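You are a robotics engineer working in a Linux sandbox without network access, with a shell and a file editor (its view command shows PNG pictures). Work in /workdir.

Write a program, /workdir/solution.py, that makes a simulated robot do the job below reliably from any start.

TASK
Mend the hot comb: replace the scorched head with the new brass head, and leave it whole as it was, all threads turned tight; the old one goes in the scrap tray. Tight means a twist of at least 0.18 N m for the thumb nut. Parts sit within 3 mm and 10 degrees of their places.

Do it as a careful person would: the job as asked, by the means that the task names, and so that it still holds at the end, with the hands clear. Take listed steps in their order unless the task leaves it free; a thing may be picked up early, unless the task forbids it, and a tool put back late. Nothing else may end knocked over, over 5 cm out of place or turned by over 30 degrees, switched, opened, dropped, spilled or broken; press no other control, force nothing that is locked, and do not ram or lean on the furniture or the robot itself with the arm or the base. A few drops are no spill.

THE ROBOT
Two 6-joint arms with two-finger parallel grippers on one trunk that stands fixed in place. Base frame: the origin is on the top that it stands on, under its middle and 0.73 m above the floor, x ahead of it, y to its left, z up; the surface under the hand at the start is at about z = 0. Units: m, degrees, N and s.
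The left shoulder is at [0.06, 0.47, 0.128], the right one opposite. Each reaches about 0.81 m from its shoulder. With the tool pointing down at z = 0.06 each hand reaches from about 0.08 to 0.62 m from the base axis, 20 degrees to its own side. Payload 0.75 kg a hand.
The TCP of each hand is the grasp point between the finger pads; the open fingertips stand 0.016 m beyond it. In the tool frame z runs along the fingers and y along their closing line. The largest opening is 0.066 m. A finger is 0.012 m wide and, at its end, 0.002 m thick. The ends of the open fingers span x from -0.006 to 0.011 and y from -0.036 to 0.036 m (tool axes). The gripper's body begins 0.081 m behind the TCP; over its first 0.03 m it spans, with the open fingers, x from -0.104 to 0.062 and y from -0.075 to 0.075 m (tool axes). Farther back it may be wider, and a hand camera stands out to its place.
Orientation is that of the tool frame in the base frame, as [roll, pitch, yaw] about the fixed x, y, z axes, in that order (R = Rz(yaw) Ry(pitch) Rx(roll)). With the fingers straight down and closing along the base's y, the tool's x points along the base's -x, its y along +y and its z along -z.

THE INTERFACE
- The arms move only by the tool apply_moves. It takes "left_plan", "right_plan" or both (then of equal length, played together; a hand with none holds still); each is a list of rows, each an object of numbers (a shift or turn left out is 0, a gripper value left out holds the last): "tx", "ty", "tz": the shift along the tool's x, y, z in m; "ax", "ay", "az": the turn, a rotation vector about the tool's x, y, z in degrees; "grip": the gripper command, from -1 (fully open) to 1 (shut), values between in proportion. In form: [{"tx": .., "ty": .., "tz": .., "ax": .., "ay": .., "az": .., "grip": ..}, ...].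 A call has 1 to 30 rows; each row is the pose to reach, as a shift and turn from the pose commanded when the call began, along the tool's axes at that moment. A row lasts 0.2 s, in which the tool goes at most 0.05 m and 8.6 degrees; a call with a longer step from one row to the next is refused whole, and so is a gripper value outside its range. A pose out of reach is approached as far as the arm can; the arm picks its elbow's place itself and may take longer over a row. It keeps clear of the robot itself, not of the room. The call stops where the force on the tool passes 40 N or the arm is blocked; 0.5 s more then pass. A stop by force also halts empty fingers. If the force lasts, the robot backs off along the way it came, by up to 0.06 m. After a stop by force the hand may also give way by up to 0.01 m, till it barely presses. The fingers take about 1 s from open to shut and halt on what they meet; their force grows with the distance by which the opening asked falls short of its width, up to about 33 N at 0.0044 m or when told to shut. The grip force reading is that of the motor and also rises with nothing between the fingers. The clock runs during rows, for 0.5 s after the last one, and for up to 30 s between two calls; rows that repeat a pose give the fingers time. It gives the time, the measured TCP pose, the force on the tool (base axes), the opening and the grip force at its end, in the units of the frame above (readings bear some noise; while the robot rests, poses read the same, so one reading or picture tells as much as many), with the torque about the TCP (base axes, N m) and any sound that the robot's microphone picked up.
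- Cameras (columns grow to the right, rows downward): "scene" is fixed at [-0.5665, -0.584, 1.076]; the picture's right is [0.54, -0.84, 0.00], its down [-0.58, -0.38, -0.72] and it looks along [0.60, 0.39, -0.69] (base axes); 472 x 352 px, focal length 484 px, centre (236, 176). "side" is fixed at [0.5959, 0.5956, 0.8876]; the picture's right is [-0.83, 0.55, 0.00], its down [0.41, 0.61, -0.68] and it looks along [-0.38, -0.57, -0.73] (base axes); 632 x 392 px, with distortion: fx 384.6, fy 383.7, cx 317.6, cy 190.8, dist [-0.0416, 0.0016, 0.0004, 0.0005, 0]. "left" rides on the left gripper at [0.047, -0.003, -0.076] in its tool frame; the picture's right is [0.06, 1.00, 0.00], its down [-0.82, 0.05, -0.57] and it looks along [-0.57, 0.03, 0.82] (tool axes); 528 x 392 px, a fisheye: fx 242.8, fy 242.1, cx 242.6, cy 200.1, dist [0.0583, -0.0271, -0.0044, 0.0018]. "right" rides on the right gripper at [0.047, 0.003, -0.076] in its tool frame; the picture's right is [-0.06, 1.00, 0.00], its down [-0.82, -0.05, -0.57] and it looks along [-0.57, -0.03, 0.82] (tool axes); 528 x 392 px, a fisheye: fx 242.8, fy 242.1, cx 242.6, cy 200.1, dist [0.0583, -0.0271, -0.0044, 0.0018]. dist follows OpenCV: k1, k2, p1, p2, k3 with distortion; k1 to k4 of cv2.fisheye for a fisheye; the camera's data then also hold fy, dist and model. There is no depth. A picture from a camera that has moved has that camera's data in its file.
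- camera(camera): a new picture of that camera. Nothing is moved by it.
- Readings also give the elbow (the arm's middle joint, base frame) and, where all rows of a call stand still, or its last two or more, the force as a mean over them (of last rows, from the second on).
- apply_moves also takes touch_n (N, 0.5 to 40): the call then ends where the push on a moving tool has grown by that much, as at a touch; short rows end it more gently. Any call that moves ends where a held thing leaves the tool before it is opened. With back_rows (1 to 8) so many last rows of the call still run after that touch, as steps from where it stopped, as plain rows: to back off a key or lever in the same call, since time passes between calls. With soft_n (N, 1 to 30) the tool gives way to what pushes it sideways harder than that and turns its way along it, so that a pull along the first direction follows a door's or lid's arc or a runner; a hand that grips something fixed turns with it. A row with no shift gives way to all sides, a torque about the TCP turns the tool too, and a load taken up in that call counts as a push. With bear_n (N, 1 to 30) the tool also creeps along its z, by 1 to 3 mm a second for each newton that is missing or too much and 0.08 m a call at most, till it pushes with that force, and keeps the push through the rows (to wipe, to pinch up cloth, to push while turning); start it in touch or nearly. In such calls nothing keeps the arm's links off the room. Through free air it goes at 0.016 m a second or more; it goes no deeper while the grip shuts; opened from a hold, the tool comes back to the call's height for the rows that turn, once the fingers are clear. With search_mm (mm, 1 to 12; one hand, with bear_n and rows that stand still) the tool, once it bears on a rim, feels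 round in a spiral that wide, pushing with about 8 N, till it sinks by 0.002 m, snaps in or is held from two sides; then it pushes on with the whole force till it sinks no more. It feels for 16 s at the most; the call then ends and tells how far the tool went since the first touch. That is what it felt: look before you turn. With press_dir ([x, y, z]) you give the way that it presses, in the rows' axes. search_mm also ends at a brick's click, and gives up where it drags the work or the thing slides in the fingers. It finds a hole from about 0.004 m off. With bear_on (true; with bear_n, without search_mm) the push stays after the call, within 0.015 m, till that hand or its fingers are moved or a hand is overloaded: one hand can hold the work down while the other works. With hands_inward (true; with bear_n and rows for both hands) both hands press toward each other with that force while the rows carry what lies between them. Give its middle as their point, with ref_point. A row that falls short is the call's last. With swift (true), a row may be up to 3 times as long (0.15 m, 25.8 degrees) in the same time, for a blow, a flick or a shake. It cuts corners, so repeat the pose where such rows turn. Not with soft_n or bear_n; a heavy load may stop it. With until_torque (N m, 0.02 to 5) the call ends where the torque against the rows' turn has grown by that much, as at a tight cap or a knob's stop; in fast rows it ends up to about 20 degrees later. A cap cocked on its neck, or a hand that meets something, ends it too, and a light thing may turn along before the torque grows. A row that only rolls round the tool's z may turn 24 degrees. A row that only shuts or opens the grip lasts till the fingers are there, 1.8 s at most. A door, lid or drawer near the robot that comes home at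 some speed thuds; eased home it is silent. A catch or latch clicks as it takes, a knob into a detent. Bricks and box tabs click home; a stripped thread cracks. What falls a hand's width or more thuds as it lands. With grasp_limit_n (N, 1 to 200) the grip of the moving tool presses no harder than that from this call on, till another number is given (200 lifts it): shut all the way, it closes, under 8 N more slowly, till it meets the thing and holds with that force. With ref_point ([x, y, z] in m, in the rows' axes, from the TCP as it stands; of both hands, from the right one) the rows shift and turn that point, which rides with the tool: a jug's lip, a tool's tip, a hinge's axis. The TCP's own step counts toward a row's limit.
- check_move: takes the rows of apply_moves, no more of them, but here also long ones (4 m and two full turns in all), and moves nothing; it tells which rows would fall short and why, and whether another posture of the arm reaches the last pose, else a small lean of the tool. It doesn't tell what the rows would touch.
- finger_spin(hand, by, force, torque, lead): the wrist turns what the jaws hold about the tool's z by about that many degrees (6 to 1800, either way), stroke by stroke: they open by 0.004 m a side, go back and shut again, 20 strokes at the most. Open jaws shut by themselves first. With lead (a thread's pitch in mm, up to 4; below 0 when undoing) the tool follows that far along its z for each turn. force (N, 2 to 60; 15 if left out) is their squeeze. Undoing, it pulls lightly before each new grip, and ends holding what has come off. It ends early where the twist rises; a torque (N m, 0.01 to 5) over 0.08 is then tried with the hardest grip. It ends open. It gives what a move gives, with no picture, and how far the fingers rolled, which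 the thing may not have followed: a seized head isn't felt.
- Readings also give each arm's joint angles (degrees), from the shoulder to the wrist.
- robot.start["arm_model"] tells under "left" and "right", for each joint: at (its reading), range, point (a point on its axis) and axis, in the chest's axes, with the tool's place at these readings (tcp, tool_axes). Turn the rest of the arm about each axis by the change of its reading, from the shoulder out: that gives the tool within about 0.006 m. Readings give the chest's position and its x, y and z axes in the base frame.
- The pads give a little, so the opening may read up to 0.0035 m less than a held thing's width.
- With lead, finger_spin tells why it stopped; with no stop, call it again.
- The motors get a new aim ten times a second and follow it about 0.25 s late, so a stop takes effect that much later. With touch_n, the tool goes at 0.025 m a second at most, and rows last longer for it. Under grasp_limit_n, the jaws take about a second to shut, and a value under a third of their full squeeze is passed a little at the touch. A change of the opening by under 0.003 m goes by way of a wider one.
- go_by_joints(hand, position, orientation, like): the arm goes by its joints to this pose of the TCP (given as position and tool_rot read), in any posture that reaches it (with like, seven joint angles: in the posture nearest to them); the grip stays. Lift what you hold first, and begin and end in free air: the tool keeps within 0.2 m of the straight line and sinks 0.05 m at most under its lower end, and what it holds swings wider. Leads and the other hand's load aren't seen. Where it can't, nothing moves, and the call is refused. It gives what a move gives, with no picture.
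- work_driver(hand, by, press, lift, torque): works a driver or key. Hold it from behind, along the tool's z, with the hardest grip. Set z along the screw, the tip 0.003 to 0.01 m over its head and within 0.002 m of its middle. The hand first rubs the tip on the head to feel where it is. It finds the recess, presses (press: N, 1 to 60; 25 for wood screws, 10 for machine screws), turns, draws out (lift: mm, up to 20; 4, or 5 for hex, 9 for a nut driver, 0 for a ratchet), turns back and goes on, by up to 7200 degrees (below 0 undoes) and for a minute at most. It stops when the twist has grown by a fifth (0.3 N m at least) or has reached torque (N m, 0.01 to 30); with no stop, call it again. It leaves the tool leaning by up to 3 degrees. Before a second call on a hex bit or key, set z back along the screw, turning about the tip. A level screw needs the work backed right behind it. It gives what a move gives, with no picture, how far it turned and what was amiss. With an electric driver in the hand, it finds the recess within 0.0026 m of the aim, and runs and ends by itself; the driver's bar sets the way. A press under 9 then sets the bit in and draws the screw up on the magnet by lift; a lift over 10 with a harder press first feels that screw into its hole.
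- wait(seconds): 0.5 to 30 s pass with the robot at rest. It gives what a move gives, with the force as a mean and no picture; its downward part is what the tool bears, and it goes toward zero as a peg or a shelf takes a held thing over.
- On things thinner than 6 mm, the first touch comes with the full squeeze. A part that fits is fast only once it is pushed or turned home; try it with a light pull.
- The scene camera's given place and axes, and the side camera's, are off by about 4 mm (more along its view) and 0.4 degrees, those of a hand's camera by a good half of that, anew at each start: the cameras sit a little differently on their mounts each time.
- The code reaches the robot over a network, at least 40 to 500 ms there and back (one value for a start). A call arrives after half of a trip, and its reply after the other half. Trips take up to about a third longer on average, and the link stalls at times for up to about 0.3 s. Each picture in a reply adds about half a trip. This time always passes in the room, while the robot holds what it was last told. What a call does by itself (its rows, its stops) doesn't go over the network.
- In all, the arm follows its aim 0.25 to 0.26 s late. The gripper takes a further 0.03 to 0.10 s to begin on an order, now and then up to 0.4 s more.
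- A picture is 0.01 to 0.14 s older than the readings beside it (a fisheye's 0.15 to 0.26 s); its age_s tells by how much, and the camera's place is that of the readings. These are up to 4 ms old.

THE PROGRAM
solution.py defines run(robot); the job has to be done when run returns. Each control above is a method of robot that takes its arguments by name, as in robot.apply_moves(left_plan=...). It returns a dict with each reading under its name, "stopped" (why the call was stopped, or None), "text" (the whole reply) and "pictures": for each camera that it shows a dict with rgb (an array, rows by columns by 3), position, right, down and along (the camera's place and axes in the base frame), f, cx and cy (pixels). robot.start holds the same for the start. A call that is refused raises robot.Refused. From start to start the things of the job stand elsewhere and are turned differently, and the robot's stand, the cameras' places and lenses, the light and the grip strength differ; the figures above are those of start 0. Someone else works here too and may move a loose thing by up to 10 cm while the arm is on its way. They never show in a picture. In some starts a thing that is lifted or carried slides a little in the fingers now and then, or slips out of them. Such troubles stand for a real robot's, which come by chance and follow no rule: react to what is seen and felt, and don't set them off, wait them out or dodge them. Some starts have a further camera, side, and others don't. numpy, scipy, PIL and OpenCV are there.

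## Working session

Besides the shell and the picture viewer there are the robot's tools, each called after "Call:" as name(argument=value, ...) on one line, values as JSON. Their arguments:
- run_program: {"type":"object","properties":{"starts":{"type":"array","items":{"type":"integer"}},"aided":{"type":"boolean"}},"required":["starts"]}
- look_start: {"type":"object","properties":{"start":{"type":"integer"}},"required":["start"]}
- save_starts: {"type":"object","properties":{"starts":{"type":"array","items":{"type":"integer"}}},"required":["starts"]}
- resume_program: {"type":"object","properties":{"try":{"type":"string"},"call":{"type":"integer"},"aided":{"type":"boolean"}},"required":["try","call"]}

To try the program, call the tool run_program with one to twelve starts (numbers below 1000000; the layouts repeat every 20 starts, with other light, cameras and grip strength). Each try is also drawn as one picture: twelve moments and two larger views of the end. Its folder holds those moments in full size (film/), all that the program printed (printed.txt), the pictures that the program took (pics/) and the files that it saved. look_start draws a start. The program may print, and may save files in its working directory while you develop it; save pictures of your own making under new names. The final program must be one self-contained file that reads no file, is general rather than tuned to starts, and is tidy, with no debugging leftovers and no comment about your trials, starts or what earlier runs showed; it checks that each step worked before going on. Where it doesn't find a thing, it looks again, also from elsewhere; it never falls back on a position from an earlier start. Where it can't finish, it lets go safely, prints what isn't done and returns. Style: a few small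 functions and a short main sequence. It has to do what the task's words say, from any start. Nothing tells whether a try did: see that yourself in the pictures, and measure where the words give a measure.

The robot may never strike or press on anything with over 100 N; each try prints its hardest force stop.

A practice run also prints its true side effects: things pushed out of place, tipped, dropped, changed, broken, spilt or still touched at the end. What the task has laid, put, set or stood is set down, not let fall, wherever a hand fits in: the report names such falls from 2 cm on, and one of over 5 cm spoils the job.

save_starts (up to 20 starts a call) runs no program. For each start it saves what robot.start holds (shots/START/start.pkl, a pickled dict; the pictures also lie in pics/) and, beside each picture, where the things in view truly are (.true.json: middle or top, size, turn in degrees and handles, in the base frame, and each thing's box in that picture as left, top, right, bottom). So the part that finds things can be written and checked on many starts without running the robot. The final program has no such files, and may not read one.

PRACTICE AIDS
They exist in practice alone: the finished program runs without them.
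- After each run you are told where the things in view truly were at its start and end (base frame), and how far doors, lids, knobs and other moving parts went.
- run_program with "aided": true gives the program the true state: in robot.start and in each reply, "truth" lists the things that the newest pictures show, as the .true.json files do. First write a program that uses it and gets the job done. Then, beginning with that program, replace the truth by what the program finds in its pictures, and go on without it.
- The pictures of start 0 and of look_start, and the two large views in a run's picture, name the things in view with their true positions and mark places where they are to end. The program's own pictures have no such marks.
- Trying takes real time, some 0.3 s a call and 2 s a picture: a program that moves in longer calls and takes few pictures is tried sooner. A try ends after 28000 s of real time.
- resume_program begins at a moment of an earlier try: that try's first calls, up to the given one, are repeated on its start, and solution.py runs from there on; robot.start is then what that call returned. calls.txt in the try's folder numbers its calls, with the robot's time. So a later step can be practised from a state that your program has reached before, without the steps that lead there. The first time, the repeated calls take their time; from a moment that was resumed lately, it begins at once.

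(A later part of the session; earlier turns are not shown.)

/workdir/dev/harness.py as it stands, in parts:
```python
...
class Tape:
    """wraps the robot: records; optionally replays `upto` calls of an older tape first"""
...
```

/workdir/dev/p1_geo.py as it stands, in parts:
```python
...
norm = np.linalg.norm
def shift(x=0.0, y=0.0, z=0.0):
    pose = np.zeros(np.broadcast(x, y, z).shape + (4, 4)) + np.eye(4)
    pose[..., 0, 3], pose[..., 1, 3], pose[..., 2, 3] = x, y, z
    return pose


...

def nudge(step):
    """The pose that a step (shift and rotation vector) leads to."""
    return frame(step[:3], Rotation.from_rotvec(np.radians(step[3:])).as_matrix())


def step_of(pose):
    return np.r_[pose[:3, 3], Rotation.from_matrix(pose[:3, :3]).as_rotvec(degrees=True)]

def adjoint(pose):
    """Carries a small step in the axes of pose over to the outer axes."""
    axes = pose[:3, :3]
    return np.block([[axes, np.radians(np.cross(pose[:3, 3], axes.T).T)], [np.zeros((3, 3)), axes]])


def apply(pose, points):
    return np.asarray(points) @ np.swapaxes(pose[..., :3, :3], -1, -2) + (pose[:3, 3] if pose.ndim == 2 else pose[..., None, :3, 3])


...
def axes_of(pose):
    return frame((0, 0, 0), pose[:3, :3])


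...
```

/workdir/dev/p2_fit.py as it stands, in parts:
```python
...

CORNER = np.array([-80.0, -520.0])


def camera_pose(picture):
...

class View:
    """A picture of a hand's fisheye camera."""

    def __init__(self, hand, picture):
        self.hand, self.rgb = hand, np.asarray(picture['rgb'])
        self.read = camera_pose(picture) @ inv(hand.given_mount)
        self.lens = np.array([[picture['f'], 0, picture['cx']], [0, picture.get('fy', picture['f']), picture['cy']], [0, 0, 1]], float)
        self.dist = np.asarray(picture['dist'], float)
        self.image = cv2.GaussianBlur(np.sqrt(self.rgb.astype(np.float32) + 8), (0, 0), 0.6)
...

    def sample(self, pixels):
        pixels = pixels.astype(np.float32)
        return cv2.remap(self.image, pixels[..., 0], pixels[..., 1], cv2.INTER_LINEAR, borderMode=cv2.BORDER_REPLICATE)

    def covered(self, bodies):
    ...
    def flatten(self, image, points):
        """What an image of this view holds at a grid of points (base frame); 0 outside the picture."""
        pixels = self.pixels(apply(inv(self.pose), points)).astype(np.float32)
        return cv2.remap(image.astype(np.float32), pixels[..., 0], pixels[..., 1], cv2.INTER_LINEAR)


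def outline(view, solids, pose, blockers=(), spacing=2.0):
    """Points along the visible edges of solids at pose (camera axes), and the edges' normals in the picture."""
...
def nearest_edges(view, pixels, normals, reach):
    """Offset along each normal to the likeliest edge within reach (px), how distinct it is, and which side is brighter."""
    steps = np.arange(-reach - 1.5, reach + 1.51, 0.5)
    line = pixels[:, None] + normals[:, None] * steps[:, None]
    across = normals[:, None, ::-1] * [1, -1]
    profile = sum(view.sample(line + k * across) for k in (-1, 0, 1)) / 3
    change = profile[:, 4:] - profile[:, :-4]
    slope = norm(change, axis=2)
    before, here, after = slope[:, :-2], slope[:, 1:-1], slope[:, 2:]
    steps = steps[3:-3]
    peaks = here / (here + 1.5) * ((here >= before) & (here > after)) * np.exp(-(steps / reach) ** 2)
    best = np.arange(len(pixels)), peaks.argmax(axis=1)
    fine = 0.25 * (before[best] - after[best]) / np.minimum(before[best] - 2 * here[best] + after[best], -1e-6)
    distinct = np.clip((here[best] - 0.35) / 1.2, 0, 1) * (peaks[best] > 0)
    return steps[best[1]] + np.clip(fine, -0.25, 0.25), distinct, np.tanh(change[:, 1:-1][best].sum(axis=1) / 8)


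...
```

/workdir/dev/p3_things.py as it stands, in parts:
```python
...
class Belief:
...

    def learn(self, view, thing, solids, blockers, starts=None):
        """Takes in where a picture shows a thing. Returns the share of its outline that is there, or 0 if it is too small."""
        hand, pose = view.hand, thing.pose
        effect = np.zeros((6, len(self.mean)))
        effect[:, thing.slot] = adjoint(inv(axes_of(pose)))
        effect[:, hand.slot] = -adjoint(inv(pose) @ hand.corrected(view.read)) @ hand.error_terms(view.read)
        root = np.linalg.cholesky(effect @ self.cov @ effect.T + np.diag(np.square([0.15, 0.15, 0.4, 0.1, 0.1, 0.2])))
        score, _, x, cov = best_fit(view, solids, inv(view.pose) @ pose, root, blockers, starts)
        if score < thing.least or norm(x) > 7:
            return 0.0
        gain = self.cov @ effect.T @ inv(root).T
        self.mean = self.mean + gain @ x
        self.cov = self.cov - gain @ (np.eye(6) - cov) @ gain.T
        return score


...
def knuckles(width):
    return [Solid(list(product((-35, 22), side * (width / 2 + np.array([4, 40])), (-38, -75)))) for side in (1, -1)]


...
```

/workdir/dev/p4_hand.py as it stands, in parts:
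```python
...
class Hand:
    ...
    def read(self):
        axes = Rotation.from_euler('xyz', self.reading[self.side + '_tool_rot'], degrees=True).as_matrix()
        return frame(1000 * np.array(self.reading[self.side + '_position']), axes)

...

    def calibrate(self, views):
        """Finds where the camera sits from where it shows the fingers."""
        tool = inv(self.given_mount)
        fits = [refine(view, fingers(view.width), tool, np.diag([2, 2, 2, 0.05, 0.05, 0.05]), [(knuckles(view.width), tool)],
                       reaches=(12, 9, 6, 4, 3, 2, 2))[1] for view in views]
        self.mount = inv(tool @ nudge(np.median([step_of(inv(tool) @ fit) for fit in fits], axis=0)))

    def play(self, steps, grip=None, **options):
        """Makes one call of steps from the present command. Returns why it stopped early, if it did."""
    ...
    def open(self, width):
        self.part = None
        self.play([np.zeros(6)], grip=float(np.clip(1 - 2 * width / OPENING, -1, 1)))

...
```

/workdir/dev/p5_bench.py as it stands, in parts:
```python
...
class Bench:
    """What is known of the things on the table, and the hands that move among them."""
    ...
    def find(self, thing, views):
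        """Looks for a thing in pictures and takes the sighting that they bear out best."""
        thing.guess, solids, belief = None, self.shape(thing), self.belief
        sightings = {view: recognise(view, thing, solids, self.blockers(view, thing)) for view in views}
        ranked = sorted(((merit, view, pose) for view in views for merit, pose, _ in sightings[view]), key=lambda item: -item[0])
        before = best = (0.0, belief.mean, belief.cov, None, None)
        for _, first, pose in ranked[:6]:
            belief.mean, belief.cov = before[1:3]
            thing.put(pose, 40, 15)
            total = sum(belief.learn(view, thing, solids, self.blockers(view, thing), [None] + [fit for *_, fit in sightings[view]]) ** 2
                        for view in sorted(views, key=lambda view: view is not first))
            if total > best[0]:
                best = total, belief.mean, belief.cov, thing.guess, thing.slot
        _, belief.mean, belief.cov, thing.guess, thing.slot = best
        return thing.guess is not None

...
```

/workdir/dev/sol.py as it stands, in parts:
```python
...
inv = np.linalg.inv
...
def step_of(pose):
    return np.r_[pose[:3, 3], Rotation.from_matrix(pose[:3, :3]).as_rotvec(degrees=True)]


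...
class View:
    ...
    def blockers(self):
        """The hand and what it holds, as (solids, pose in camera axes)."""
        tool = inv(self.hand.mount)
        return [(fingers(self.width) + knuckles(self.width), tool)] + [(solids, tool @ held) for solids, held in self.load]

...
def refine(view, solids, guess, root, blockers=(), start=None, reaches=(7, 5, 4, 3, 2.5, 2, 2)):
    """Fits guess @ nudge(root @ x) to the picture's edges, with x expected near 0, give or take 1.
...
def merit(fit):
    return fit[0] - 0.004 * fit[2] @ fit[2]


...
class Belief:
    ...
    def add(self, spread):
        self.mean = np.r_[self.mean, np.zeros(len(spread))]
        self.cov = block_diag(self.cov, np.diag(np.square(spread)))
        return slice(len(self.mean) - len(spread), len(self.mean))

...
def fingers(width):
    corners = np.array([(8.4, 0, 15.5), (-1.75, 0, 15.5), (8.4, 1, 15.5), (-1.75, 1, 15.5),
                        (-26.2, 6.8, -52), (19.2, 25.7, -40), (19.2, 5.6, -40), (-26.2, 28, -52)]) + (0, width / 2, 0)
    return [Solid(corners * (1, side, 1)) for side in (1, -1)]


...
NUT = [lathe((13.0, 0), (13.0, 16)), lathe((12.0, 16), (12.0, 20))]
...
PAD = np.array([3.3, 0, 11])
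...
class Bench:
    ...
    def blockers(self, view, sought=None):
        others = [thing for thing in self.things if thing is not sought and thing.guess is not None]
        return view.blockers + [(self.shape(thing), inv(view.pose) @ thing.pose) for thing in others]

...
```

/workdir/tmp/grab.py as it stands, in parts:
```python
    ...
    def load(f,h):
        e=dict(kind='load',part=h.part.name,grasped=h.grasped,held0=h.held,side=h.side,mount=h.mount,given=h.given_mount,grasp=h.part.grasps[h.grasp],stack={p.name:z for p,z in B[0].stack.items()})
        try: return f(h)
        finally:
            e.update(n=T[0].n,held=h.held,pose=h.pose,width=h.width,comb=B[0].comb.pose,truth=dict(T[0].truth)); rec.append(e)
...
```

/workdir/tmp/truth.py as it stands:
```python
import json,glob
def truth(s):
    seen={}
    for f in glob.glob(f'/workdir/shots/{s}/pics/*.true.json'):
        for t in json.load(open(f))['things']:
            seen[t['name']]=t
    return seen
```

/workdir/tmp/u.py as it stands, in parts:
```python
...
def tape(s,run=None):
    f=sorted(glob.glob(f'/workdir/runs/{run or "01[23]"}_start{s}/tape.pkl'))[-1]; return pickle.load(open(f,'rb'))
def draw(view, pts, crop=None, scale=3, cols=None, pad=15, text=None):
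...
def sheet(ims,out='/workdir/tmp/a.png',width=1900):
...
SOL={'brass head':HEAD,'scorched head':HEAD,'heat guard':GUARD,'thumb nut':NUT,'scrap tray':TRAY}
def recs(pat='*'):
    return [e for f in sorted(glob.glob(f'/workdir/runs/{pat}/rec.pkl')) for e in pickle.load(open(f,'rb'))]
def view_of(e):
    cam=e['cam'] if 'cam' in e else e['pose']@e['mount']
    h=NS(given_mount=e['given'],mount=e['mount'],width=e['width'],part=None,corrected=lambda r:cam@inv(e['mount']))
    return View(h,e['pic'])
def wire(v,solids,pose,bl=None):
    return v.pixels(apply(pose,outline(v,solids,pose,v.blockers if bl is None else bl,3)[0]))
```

View /workdir/tmp/a.png

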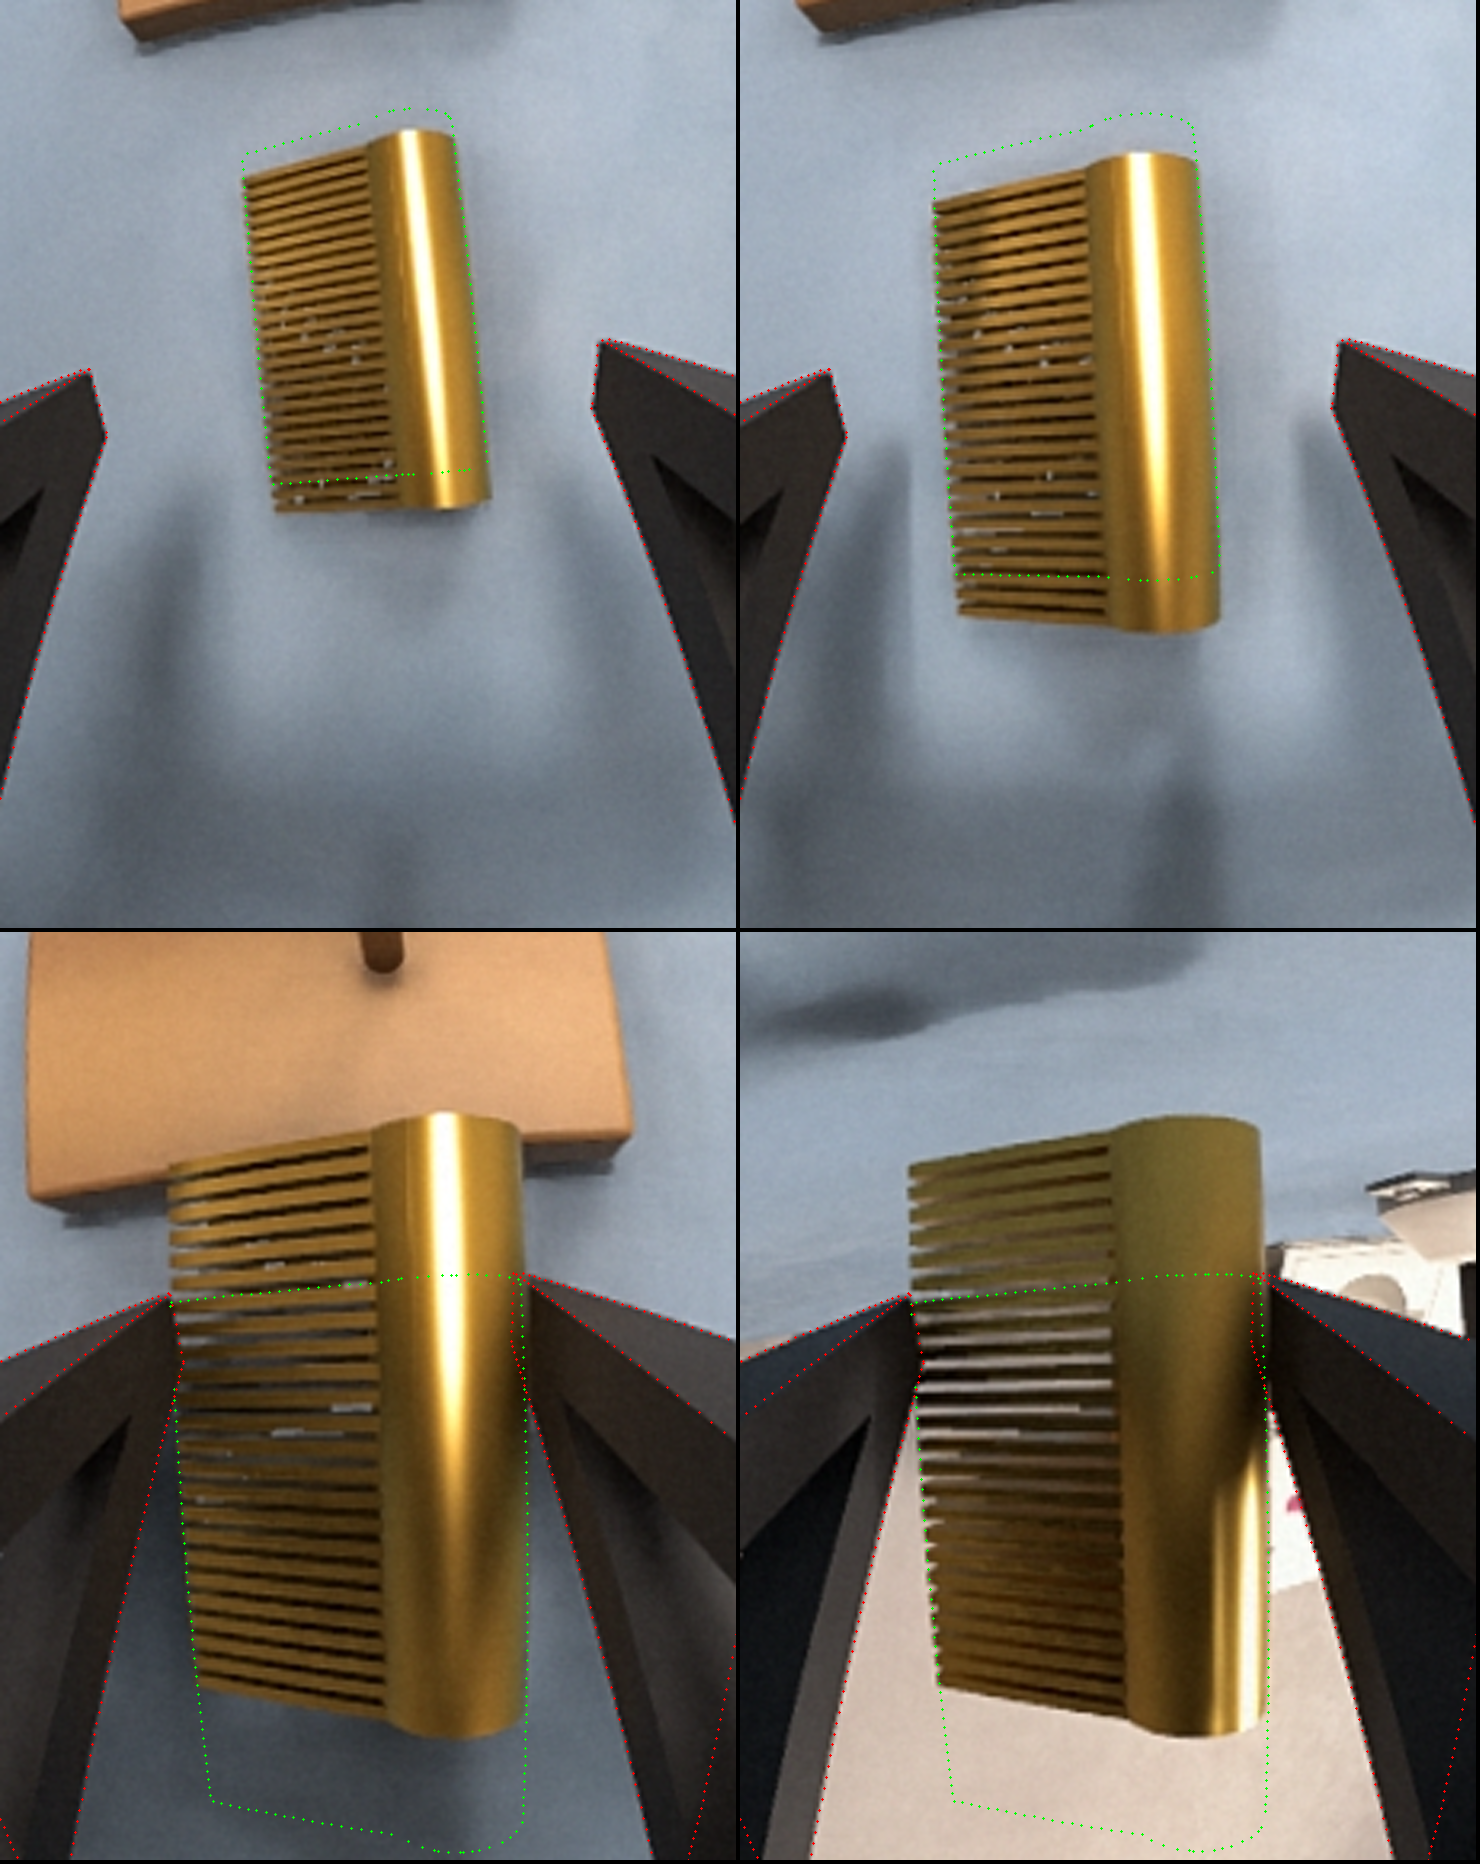

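```bash
cd /workdir; python - <<'E'
import sys; sys.path.insert(0,'/workdir/tmp')
from u import *
R=recs(); ims=[]; seen=set()
for e in R:
    if e['kind']=='load' and e['part']=='thumb nut' and e['start'] not in seen:
        seen.add(e['start'])
        v=view_of(e); pose=inv(e['mount'])@e['held']
        sc=refine(v,NUT,pose,np.diag([1.,.3,1,1,2,2]),v.blockers[:1])[0]
        g=(255*(v.rgb/255)**.5).astype(np.uint8)
        w=wire(v,NUT,pose,v.blockers[:1]); c=w.mean(0).astype(int)
        ims.append(draw(g,[w],(c[0]-55,c[1]-55,c[0]+55,c[1]+55),4,text='%d %.2f'%(e['start'],sc)))
sheet(ims,width=1800)
E
```

```text
(no output)
```

View /workdir/tmp/a.png

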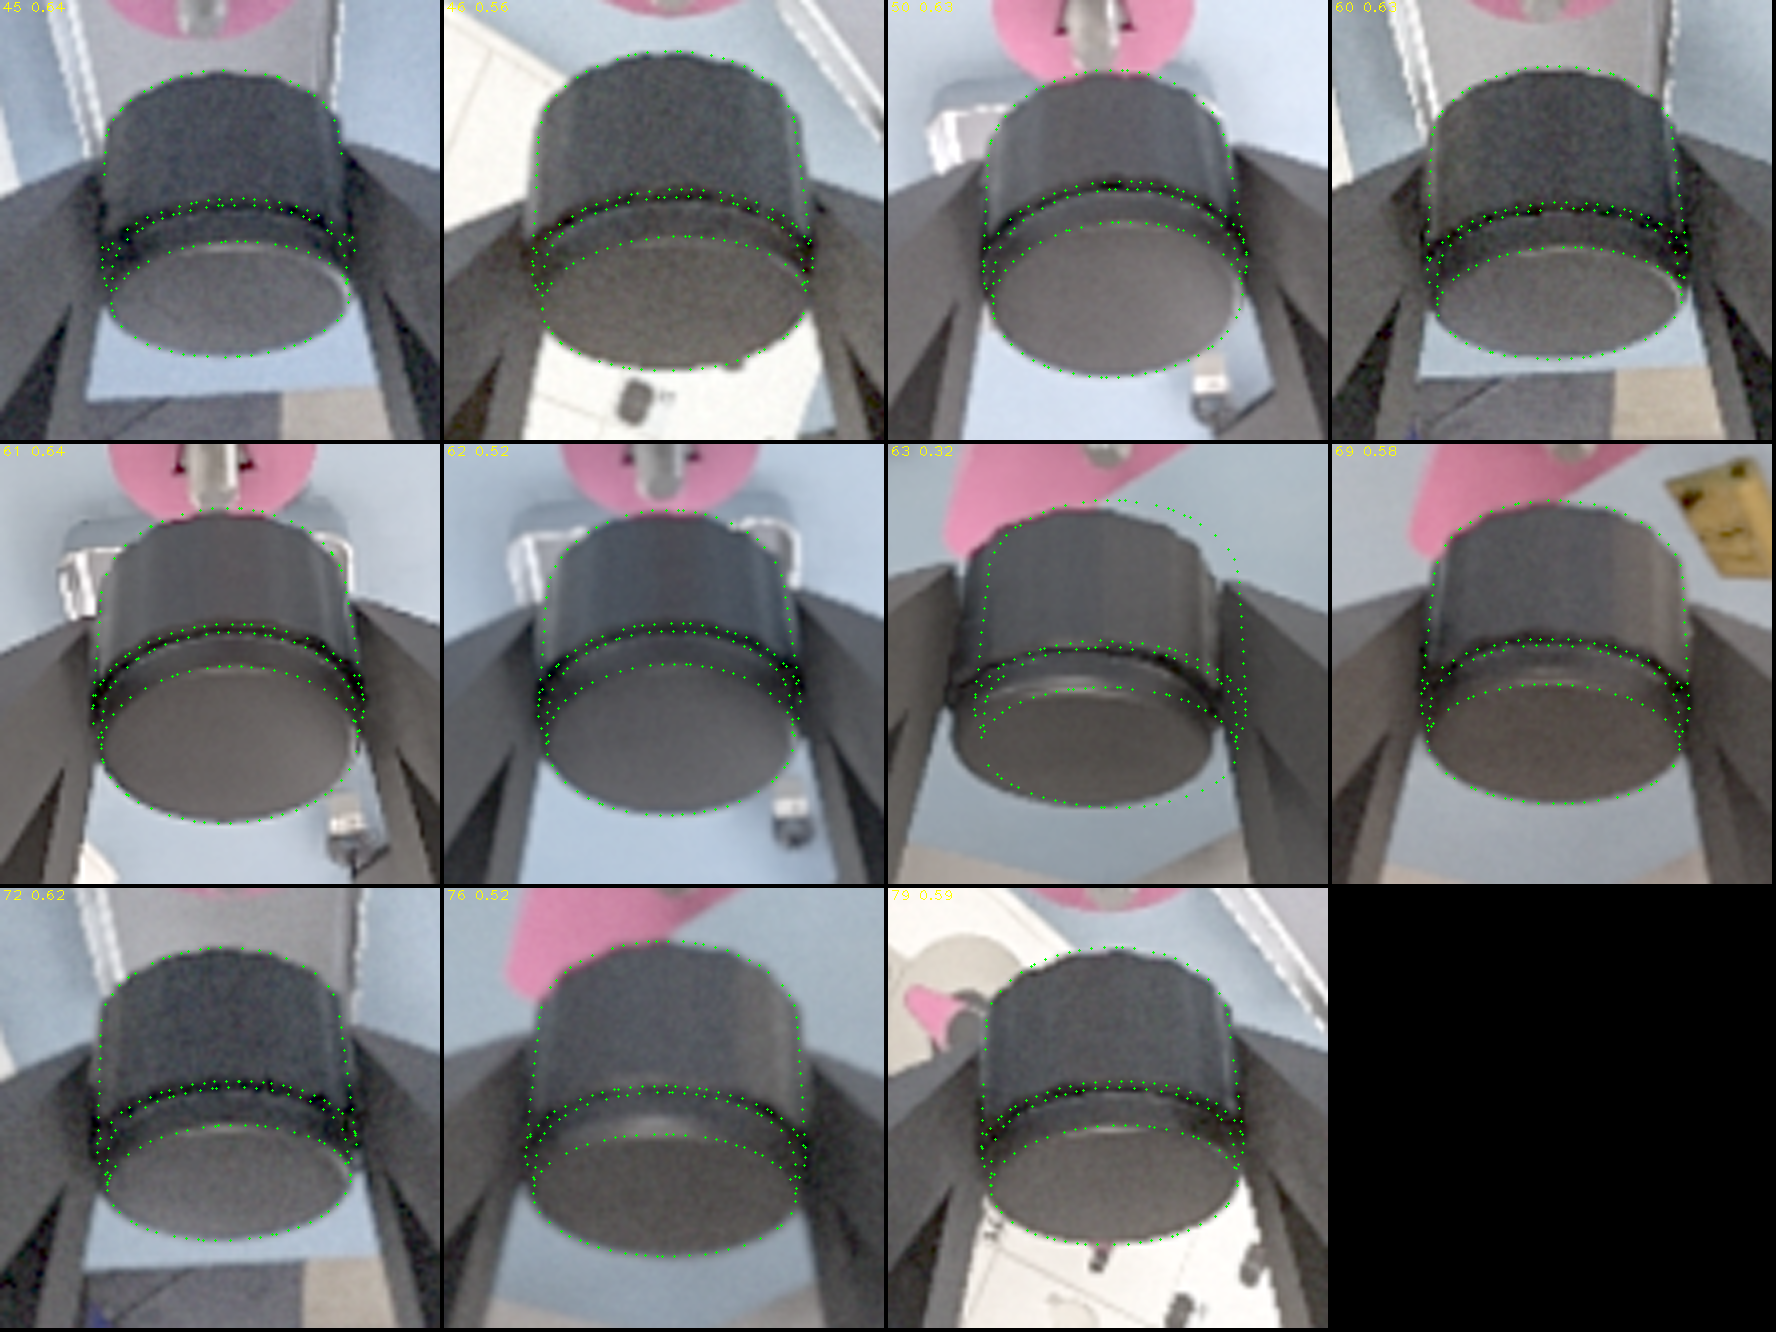

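```bash
cd /workdir; python - <<'E'
import sys; sys.path.insert(0,'/workdir/tmp')
from u import *
R=recs(); seen=set()
for e in R:
    if (e['start'],e['side']) not in seen:
        seen.add((e['start'],e['side'])); print(e['start'],e['side'],step_of(inv(e['given'])@e['mount'])[:3],step_of(e['given']))
ims=[]
for e in R:
    if e['start']==63 and e['n'] in (78,81,89):
        v=view_of(e); g=(255*(v.rgb/255)**.5).astype(np.uint8)
        ims.append(draw(g,[wire(v,fingers(v.width),inv(e['mount']),[]),wire(v,fingers(v.width),inv(e['given']),[])],(110,110,380,380),2.3))
sheet(ims,width=1900)
E
```

```text
45 right [ 0.7   0.93 -1.22] [ 47.22   1.53 -75.63 -26.87 -28.57  90.14]
45 left [-0.07  0.82  1.63] [ 47.12  -3.07 -75.34 -28.04 -26.52  83.54]
46 right [0.28 0.3  4.66] [ 47.56   4.17 -75.8  -26.88 -28.41  90.23]
46 left [-0.41 -0.13 -3.37] [ 46.78  -2.53 -75.32 -28.12 -26.31  83.59]
50 right [-2.65  2.36 -1.59] [ 47.23   1.6  -76.19 -26.93 -28.49  90.18]
50 left [-1.57  0.3   0.68] [ 46.92  -2.88 -75.43 -28.16 -26.39  83.59]
60 right [-1.61 -1.03 -4.28] [ 45.99   3.57 -75.63 -26.87 -28.52  90.22]
60 left [-0.37  1.96 -0.91] [ 46.73  -2.97 -75.54 -28.06 -26.42  83.57]
61 right [-0.21 -0.33  0.63] [ 47.37   1.55 -75.79 -26.85 -28.63  90.18]
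61 left [ 2.67  3.01 -1.02] [ 47.16  -2.9  -75.35 -28.07 -26.56  83.66]
62 right [-0.85 -2.38 -4.42] [ 45.35   3.39 -76.02 -26.85 -28.5   90.13]
63 left [-1.2   0.51  0.11] [ 47.09  -2.35 -75.53 -27.99 -26.54  83.63]
69 left [0.63 3.11 0.6 ] [ 47.32  -2.89 -75.51 -28.11 -26.37  83.68]
69 right [3.41 0.76 1.22] [ 48.09   1.51 -75.8  -26.97 -28.44  90.29]
72 right [-0.08  0.32 -4.16] [ 46.22   4.25 -75.61 -26.71 -28.32  90.22]
72 left [-2.23 -0.67  5.05] [ 46.69  -2.17 -75.32 -28.01 -26.19  83.69]
76 left [0.22 1.07 4.02] [ 47.23  -2.81 -75.51 -28.2  -26.35  83.7 ]
76 right [ 1.85  1.2  -0.33] [ 47.96   1.48 -75.78 -26.99 -28.42  90.29]
79 right [0.62 2.45 0.17] [ 47.99   2.79 -75.98 -26.86 -28.53  90.24]
79 left [-0.05  0.01 -0.04] [ 47.06  -2.63 -75.49 -28.05 -26.52  83.73]
```

View /workdir/tmp/a.png

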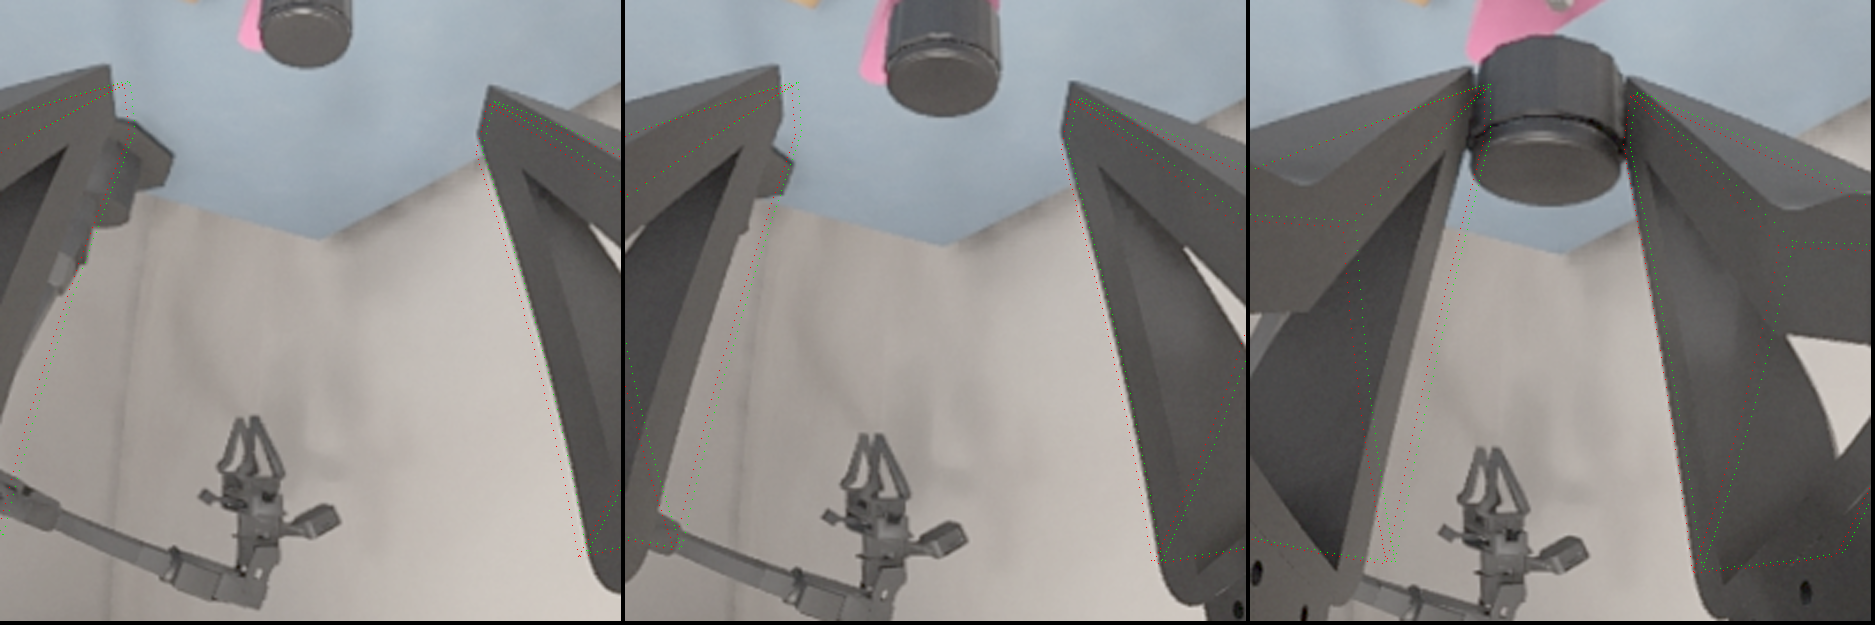

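```bash
cd /workdir; cat > tmp/ed.py <<'E'
import re
G='/workdir/dev/p1_geo.py'; F='/workdir/dev/p2_fit.py'; T='/workdir/dev/p3_things.py'; H='/workdir/dev/p4_hand.py'; B='/workdir/dev/p5_bench.py'; J='/workdir/dev/p6_job.py'
def sub(f,a,b):
    s=open(f).read(); assert s.count(a)==1,(f,s.count(a),a); open(f,'w').write(s.replace(a,b))
def swap(f,name,new):
    """replaces the def called name (function or method) by new text"""
    s=open(f).read(); m=list(re.finditer(r'^( *)def %s\(.*?(?=\n\n\n|\n\n\1(?:def |@)|\n*\Z)'%name,s,re.S|re.M)); assert len(m)==1,(f,name,len(m))
    open(f,'w').write(s[:m[0].start()]+new.strip('\n')+s[m[0].end():])
E
python - <<'E'
import sys; sys.path.insert(0,'/workdir/tmp')
from ed import *
swap(G,'nudge','''
def nudge(step):
    """The pose that a step (shift and rotation vector) leads to."""
    pose = shift(*step[..., :3].T)
    pose[..., :3, :3] = Rotation.from_rotvec(step[..., 3:], degrees=True).as_matrix()
    return pose
''')
sub(F,"CORNER = np.array([-80.0, -520.0])\n","CORNER = np.array([-80.0, -520.0])\nDRAWS = 1.6 * np.random.default_rng(0).normal(size=(2500, 6))\n")
sub(F,"""    def sample(self, pixels):
        pixels = pixels.astype(np.float32)
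        return cv2.remap(self.image, pixels[..., 0], pixels[..., 1], cv2.INTER_LINEAR, borderMode=cv2.BORDER_REPLICATE)
""","""    def edginess(self, normals, pixels):
        \"\"\"How much (up to 1) the picture looks like an edge across each normal, near each pixel.\"\"\"
        down, right = np.gradient(self.image, axis=(0, 1))
        squares = np.dstack([np.sum(a * b, axis=2) for a, b in ((right, right), (right, down), (down, down))])
        squares /= squares[..., :1] + squares[..., 2:] + 0.3
        weights = np.c_[normals[:, 0] ** 2, 2 * normals.prod(axis=1), normals[:, 1] ** 2]
        return np.sum(sample(cv2.GaussianBlur(squares, (0, 0), 1.5), pixels) * weights, axis=-1)
""")
sub(F,"""        pixels = self.pixels(apply(inv(self.pose), points)).astype(np.float32)
        return cv2.remap(image.astype(np.float32), pixels[..., 0], pixels[..., 1], cv2.INTER_LINEAR)
""","""        return sample(image, self.pixels(apply(inv(self.pose), points)))
""")
sub(F,"class View:",'''def sample(image, pixels):
    return cv2.remap(image.astype(np.float32), pixels.astype(np.float32), None, cv2.INTER_LINEAR)


class View:''')
sub(F,"view.sample(line + k * across)","sample(view.image, line + k * across)")
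swap(F,'best_fit','''
def best_fit(view, solids, guess, root, blockers, starts=()):
    """The best of several fits, which begin at the guess, at the starts, and at the likeliest poses round the guess."""
    starts = [guess, *starts]
    points, normals = outline(view, solids, guess, blockers, spacing=5)
    if len(points):
        poses = guess @ nudge(DRAWS @ root.T)
        pixels = view.pixels(apply(poses, points))
        scores = view.edginess(normals, pixels).mean(axis=1) - 0.002 * np.sum(DRAWS ** 2, axis=1)
        while len(starts) < 7 and scores.max() > 0:
            starts.append(poses[scores.argmax()])
            scores[norm(pixels - pixels[scores.argmax()], axis=2).mean(axis=1) < 4] = 0
    return max((refine(view, solids, guess, root, blockers, start) for start in starts), key=merit)
''')
sub(T,"def learn(self, view, thing, solids, blockers, starts=None):","def learn(self, view, thing, solids, blockers, starts=()):")
sub(B,"[None] + [fit for *_, fit in sightings[view]]","[fit for *_, fit in sightings[view]]")
swap(H,'calibrate','''
    def calibrate(self, views):
        """Finds where the camera sits from where it shows the fingers."""
        tool = inv(self.given_mount)
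        root = adjoint(axes_of(self.given_mount)) @ np.diag([2, 2, 3, 0.05, 0.05, 0.05])
        fits = [best_fit(view, fingers(view.width), tool, root, [(knuckles(view.width), tool)])[1] for view in views]
        self.mount = inv(tool @ nudge(np.median([step_of(inv(tool) @ fit) for fit in fits], axis=0)))
''')
E
python dev/build.py; cat > tmp/e2.py <<'E'
import sys; sys.path.insert(0,'/workdir/tmp')
from u import *
import harness,time
for f in sorted(glob.glob('runs/01[2-48]_start*/tape.pkl')):
    T=pickle.load(open(f,'rb')); R=harness.Tape(None,f); b=Bench(R); out=f.split('/')[1]
    t0=time.time()
    for h in b.hands:
        vs=[]
        for e in T[1:24]:
            if e[0]=='apply_moves' and not isinstance(e[2],str): h.reading=e[2]
            if e[0]=='camera' and h.side in e[2]['pictures']: vs.append(View(h,e[2]['pictures'][h.side]))
        tool=inv(h.given_mount); root = adjoint(axes_of(h.given_mount)) @ np.diag([2, 2, 3, 0.05, 0.05, 0.05])
        fits=[best_fit(v,fingers(v.width),tool,root,[(knuckles(v.width),tool)]) for v in vs[:4]]
        st=np.array([step_of(tool@inv(x[1]))[:3] for x in fits])
        out+='  %s sd %.2f sc %s'%(np.median(st,0).round(1),norm(st-np.median(st,0),axis=1).max(),np.array([x[0] for x in fits]).round(2))
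    print(out,'%.1f'%(time.time()-t0))
E
python tmp/e2.py
```

```text
012_start20  [ 2.  -0.6  3.6] sd 0.19 sc [0.68 0.65 0.69]  [-0.5  1.7  0.8] sd 0.10 sc [0.82 0.77 0.78] 1.7
012_start21  [0.1 0.9 3.8] sd 0.10 sc [0.69 0.67 0.72]  [ 4.6  2.4 -3.5] sd 0.25 sc [0.69 0.7  0.66] 1.7
012_start22  [0.4 4.  1.9] sd 0.10 sc [0.68 0.64 0.7 ]  [0.3 3.3 0.7] sd 0.04 sc [0.7  0.66 0.64] 1.7
012_start23  [2.1 2.3 0.1] sd 0.14 sc [0.66 0.65 0.73]  [-0.1  2.1 -0.9] sd 0.05 sc [0.85 0.79 0.76] 1.8
012_start24  [ 3.8 -0.3 -2.9] sd 0.18 sc [0.64 0.62 0.71]  [-1.7  4.3  2. ] sd 0.07 sc [0.71 0.69 0.65] 1.8
012_start25  [ 1.7  1.5 -0.1] sd 0.06 sc [0.72 0.67 0.74]  [ 1.6 -1.2 -2.7] sd 0.12 sc [0.75 0.7  0.68] 1.8
012_start26  [ 2.5  2.4 -1. ] sd 0.11 sc [0.63 0.6  0.64]  [ 2.8  0.4 -2.7] sd 0.09 sc [0.67 0.62 0.56] 1.9
012_start27  [ 1.8  3.2 -1.7] sd 0.18 sc [0.66 0.62 0.65]  [-1.8  0.3 -1.4] sd 0.17 sc [0.77 0.7  0.69] 2.0
012_start28  [ 2.7  0.5 -0.5] sd 0.14 sc [0.64 0.59 0.69]  [-0.1  3.5  1.9] sd 0.15 sc [0.72 0.66 0.68] 2.0
012_start29  [-1.1  2.5 -1.8] sd 0.06 sc [0.74 0.7  0.81]  [-0.8 -0.3 -1.8] sd 0.08 sc [0.79 0.79 0.74] 1.9
013_start30  [-0.8  1.  -4.3] sd 0.19 sc [0.65 0.65 0.77]  [-1.2  0.3  3.1] sd 0.12 sc [0.79 0.72 0.74] 1.9
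013_start31  [-2.1 -1.7  0. ] sd 0.20 sc [0.53 0.49 0.63]  [1.6 0.7 1.6] sd 0.19 sc [0.73 0.72 0.72] 1.9
013_start32  [-0.6 -0.9  2.2] sd 0.04 sc [0.71 0.69 0.8 ]  [ 0.  -1.5  0.1] sd 0.13 sc [0.78 0.72 0.72] 1.9
013_start33  [-1.6 -0.6 -3.3] sd 0.11 sc [0.69 0.59 0.69]  [-2.3 -1.5  1.5] sd 0.27 sc [0.67 0.57 0.62] 1.8
013_start34  [ 3.1  0.1 -1.3] sd 0.16 sc [0.52 0.5  0.58]  [-0.2 -0.6  2. ] sd 0.11 sc [0.82 0.75 0.76] 1.9
013_start35  [ 5.   0.  -0.9] sd 0.14 sc [0.62 0.57 0.65]  [ 1.   3.4 -1.4] sd 0.17 sc [0.72 0.71 0.68] 1.7
013_start36  [1.9 2.1 1.6] sd 0.56 sc [0.63 0.59 0.67]  [0.2 1.4 0.3] sd 0.11 sc [0.81 0.78 0.75] 1.7
013_start37  [-0.1  1.2  1. ] sd 0.18 sc [0.77 0.69 0.72]  [2.  2.7 0.4] sd 0.10 sc [0.71 0.66 0.67] 1.7
013_start38  [-3.8  3.9 -0.4] sd 0.09 sc [0.57 0.55 0.58]  [-0.8  0.8 -3.3] sd 0.06 sc [0.86 0.76 0.76] 2.0
013_start39  [-1.5  0.4  0.7] sd 0.07 sc [0.65 0.62 0.69]  [0.6 2.  3.4] sd 0.11 sc [0.72 0.64 0.65] 1.9
014_start40  [0.5 2.3 1.7] sd 0.44 sc [0.68 0.62 0.66 0.7 ]  [2.6 1.6 0.8] sd 0.13 sc [0.66 0.68 0.72 0.69] 2.6
014_start41  [-0.9  5.2 -0.6] sd 0.58 sc [0.67 0.62 0.63 0.63]  [ 1.3 -0.  -4.1] sd 0.12 sc [0.75 0.78 0.8  0.69] 2.3
014_start42  [ 2.6  1.5 -0.9] sd 0.32 sc [0.72 0.65 0.67 0.67]  [-0.5  0.8  3.1] sd 0.19 sc [0.75 0.77 0.79 0.72] 2.4
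014_start45  [ 0.7  1.  -1.3] sd 0.33 sc [0.82 0.75 0.76 0.69]  [-0.1  0.8  1.6] sd 0.17 sc [0.69 0.82 0.82 0.72] 2.2
014_start46  [0.3 0.3 4.8] sd 1.56 sc [0.72 0.66 0.65 0.66]  [-0.4 -0.1 -3.5] sd 0.14 sc [0.69 0.78 0.75 0.68] 2.0
014_start49  [ 0.5  1.7 -0.5] sd 0.52 sc [0.83 0.75 0.75 0.71]  [0.4 3.  0.1] sd 0.28 sc [0.66 0.8  0.81 0.62] 1.8
014_start50  [-2.7  2.4 -1.7] sd 0.56 sc [0.71 0.62 0.65 0.63]  [-1.6  0.3  0.7] sd 0.20 sc [0.72 0.75 0.8  0.69] 1.8
014_start52  [-1.4  1.5 -1.2] sd 0.39 sc [0.77 0.69 0.7  0.61]  [ 4.1  0.1 -2. ] sd 0.34 sc [0.61 0.63 0.68 0.63] 1.8
014_start56  [-1.6  3.   2. ] sd 0.50 sc [0.66 0.61 0.64 0.61]  [ 3.6  0.3 -0.5] sd 0.18 sc [0.64 0.68 0.72 0.73] 1.8
018_start60  [-1.6 -0.9 -4.5] sd 0.23 sc [0.8  0.71 0.72 0.8 ]  [-0.4  2.  -0.9] sd 0.16 sc [0.73 0.78 0.82 0.73] 1.7
018_start61  [-0.2 -0.3  0.7] sd 0.27 sc [0.83 0.74 0.77 0.75]  [ 2.7  3.1 -1.1] sd 0.22 sc [0.62 0.62 0.67 0.59] 1.7
018_start62  [-0.9 -2.2 -4.8] sd 0.63 sc [0.8  0.71 0.73 0.7 ]  [ 1.6 -2.5 -0.2] sd 0.26 sc [0.67 0.71 0.75 0.64] 1.6
018_start63  [0.3 0.6 1.3] sd 0.40 sc [0.84 0.74 0.77 0.73]  [1.1 3.  4.2] sd 0.17 sc [0.65 0.7  0.75 0.66] 1.7
018_start69  [3.4 0.7 1.3] sd 0.25 sc [0.73 0.64 0.65 0.61]  [0.6 3.1 0.6] sd 0.26 sc [0.57 0.71 0.72 0.63] 1.7
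018_start72  [-0.1  0.4 -4.4] sd 0.65 sc [0.77 0.71 0.7  0.63]  [-2.2 -0.8  5.3] sd 0.43 sc [0.59 0.59 0.64 0.57] 1.7
018_start76  [ 1.9  1.2 -0.3] sd 0.54 sc [0.78 0.69 0.72 0.66]  [0.2 1.  4.1] sd 0.24 sc [0.6  0.66 0.67 0.7 ] 1.7
018_start79  [0.6 2.5 0.2] sd 0.26 sc [0.82 0.74 0.76 0.72]  [-0.   0.1 -0.1] sd 1.52 sc [0.67 0.78 0.71 0.71] 1.7
```

```bash
cd /workdir; cat > tmp/e3.py <<'E'
import sys; sys.path.insert(0,'/workdir/tmp')
from u import *
import time,collections
R=recs(); rng=np.random.default_rng(1)
tiers=(([1.5,0.3,1.5,1,3,3],0),([5,0.3,5,1,10,5],0.04),([18,0.3,18,1,25,8],0.1))
def fit(v,e,grasped):
    tool=inv(e['mount']); ap=adjoint(inv(grasped)@shift(*PAD))
    return [best_fit(v,SOL[e['part']],tool@grasped,ap@np.diag(s),v.blockers[:1]) for s,_ in tiers]
def d(e,f): return step_of(inv(shift(*PAD))@e['mount']@f[1]@inv(e['held'])@shift(*PAD))
for e in R:
    if e['kind']=='load' and (e['start'],e['n']) in ((61,150),(69,183),(69,186),(50,358),(69,192)):
        v=view_of(e); print(e['start'],e['n'],[(round(float(f[0]),2),round(float(merit(f)),2),d(e,f).round(1)) for f in fit(v,e,e['grasped'])])
L=[e for e in R if e['kind']=='load' and e['start'] not in (61,63,69)]
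st=collections.defaultdict(list); t0=time.time()
for e in L[::5]:
    v=view_of(e)
    for name,sp in (('none',[0,0,0,0,0,0]),('small',[5,0,5,0,10,3]),('large',[15,0,15,0,20,5])):
        g=shift(*PAD)@nudge(rng.normal(size=6)*sp)@shift(*-PAD)@e['held']
        fs=fit(v,e,g); k=int(np.argmax([merit(f)-t[1] for f,t in zip(fs,tiers)])); x=d(e,fs[k])
        ok=norm(x[:3])<2.5 and abs(x[4])<4
        st[e['part'],name].append(ok)
        if not ok and name!='large': print(e['start'],e['n'],e['part'],name,k,[round(float(f[0]),2) for f in fs],x.round(1))
for k in sorted(st): print(k,len(st[k]),np.mean(st[k]).round(2))
print((time.time()-t0)/len(L[::5])/9)
E
python tmp/e3.py
```

```text
50 358 [(0.67, 0.64, array([ 0.1,  0. ,  0.7,  0.6, -3.5,  0.1])), (0.66, 0.65, array([ 0.1,  0. ,  0.7,  0.5, -3.5,  0.3])), (0.49, 0.48, array([  1.8,   0.1,   0.5,  -0.3, -16.4,   0.7]))]
61 150 [(0.19, 0.18, array([-0.3,  0.1,  0.1, -0.1, -0.1,  1.2])), (0.24, 0.21, array([  9.4,   0. ,   8.7,  -0. , -11.7,   0.7])), (0.7, 0.66, array([31.9,  0.3, 40.4, -0.4, -1.1,  0.2]))]
69 183 [(0.42, 0.42, array([ 0., -0., -0.,  0.,  0., -0.])), (0.56, 0.51, array([15.8, -0.1,  3.6, -0.4,  7.6, -1. ])), (0.41, 0.41, array([ 0.2, -0. , -0.4, -0.1,  0.6, -0.1]))]
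69 186 [(0.45, 0.44, array([-2.7,  0.1, -1.9,  0. ,  0.6,  0.2])), (0.54, 0.49, array([14.1,  0. ,  6.1, -0.5,  5.9,  0.6])), (0.54, 0.53, array([ 8.4,  0.2,  6.4,  0.4, 11.3,  3.7]))]
69 192 [(0.2, 0.2, array([-2.2, -0.2, -0.6,  0.1,  1.6,  1.3])), (0.23, 0.23, array([-2.4, -0.2, -1.3,  0.2,  0.5,  0.6])), (0.27, 0.26, array([23. , -0.1,  8.6,  0. ,  7.8, -0.7]))]
45 224 brass head small 0 [0.66, 0.66, 0.67] [-0.7  0.1 -3.8 -0.2  0.7  0. ]
46 222 brass head small 1 [0.56, 0.61, 0.37] [-1.2  0.2 -3.4 -0.4 -0.1 -0.1]
46 237 brass head small 0 [0.55, 0.58, 0.45] [-2.2  0.3 -4.7  0.4 -8.6 -0.9]
50 219 brass head small 1 [0.29, 0.56, 0.48] [ 0.2  0.3  7.4 -0.5 -0.2 -1. ]
50 319 brass head small 1 [0.52, 0.57, 0.54] [-1.2 -0.2 -4.8  0.2  1.4  0. ]
60 248 brass head small 1 [0.56, 0.61, 0.51] [-0.6 -0.1 -3.8  0.4  1.2  0.2]
62 197 brass head small 1 [0.25, 0.47, 0.31] [-0.3  0.1 -7.5  0.6 -0.5 -0.1]
62 273 thumb nut small 0 [0.51, 0.54, 0.58] [ 0.9 -0.  -2.5  0.   3.3  5. ]
72 120 heat guard small 1 [0.35, 0.51, 0.54] [ -0.5   0.6  -5.4   1.  -24.5  -0.9]
72 183 brass head small 1 [0.59, 0.64, 0.59] [-2.3  0.2  1.6 -0.2 -0.  -0.5]
76 234 brass head small 1 [0.43, 0.59, 0.54] [ 2.6 -0.4 -4.4  0.9 -4.2  0.9]
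76 311 thumb nut small 1 [0.19, 0.45, 0.46] [ 0.2  0.2 -1.  -0.1  4.3 -2.7]
79 244 brass head small 1 [0.57, 0.63, 0.65] [ 1.   0.1  0.8  0.2 -5.2 -0.3]
('brass head', 'large') 25 0.12
('brass head', 'none') 25 1.0
('brass head', 'small') 25 0.6
('heat guard', 'large') 19 0.42
('heat guard', 'none') 19 1.0
('heat guard', 'small') 19 0.95
('scorched head', 'large') 5 0.4
('scorched head', 'none') 5 1.0
('scorched head', 'small') 5 1.0
('thumb nut', 'large') 18 0.78
('thumb nut', 'none') 18 1.0
('thumb nut', 'small') 18 0.89
0.17390152708214907
```

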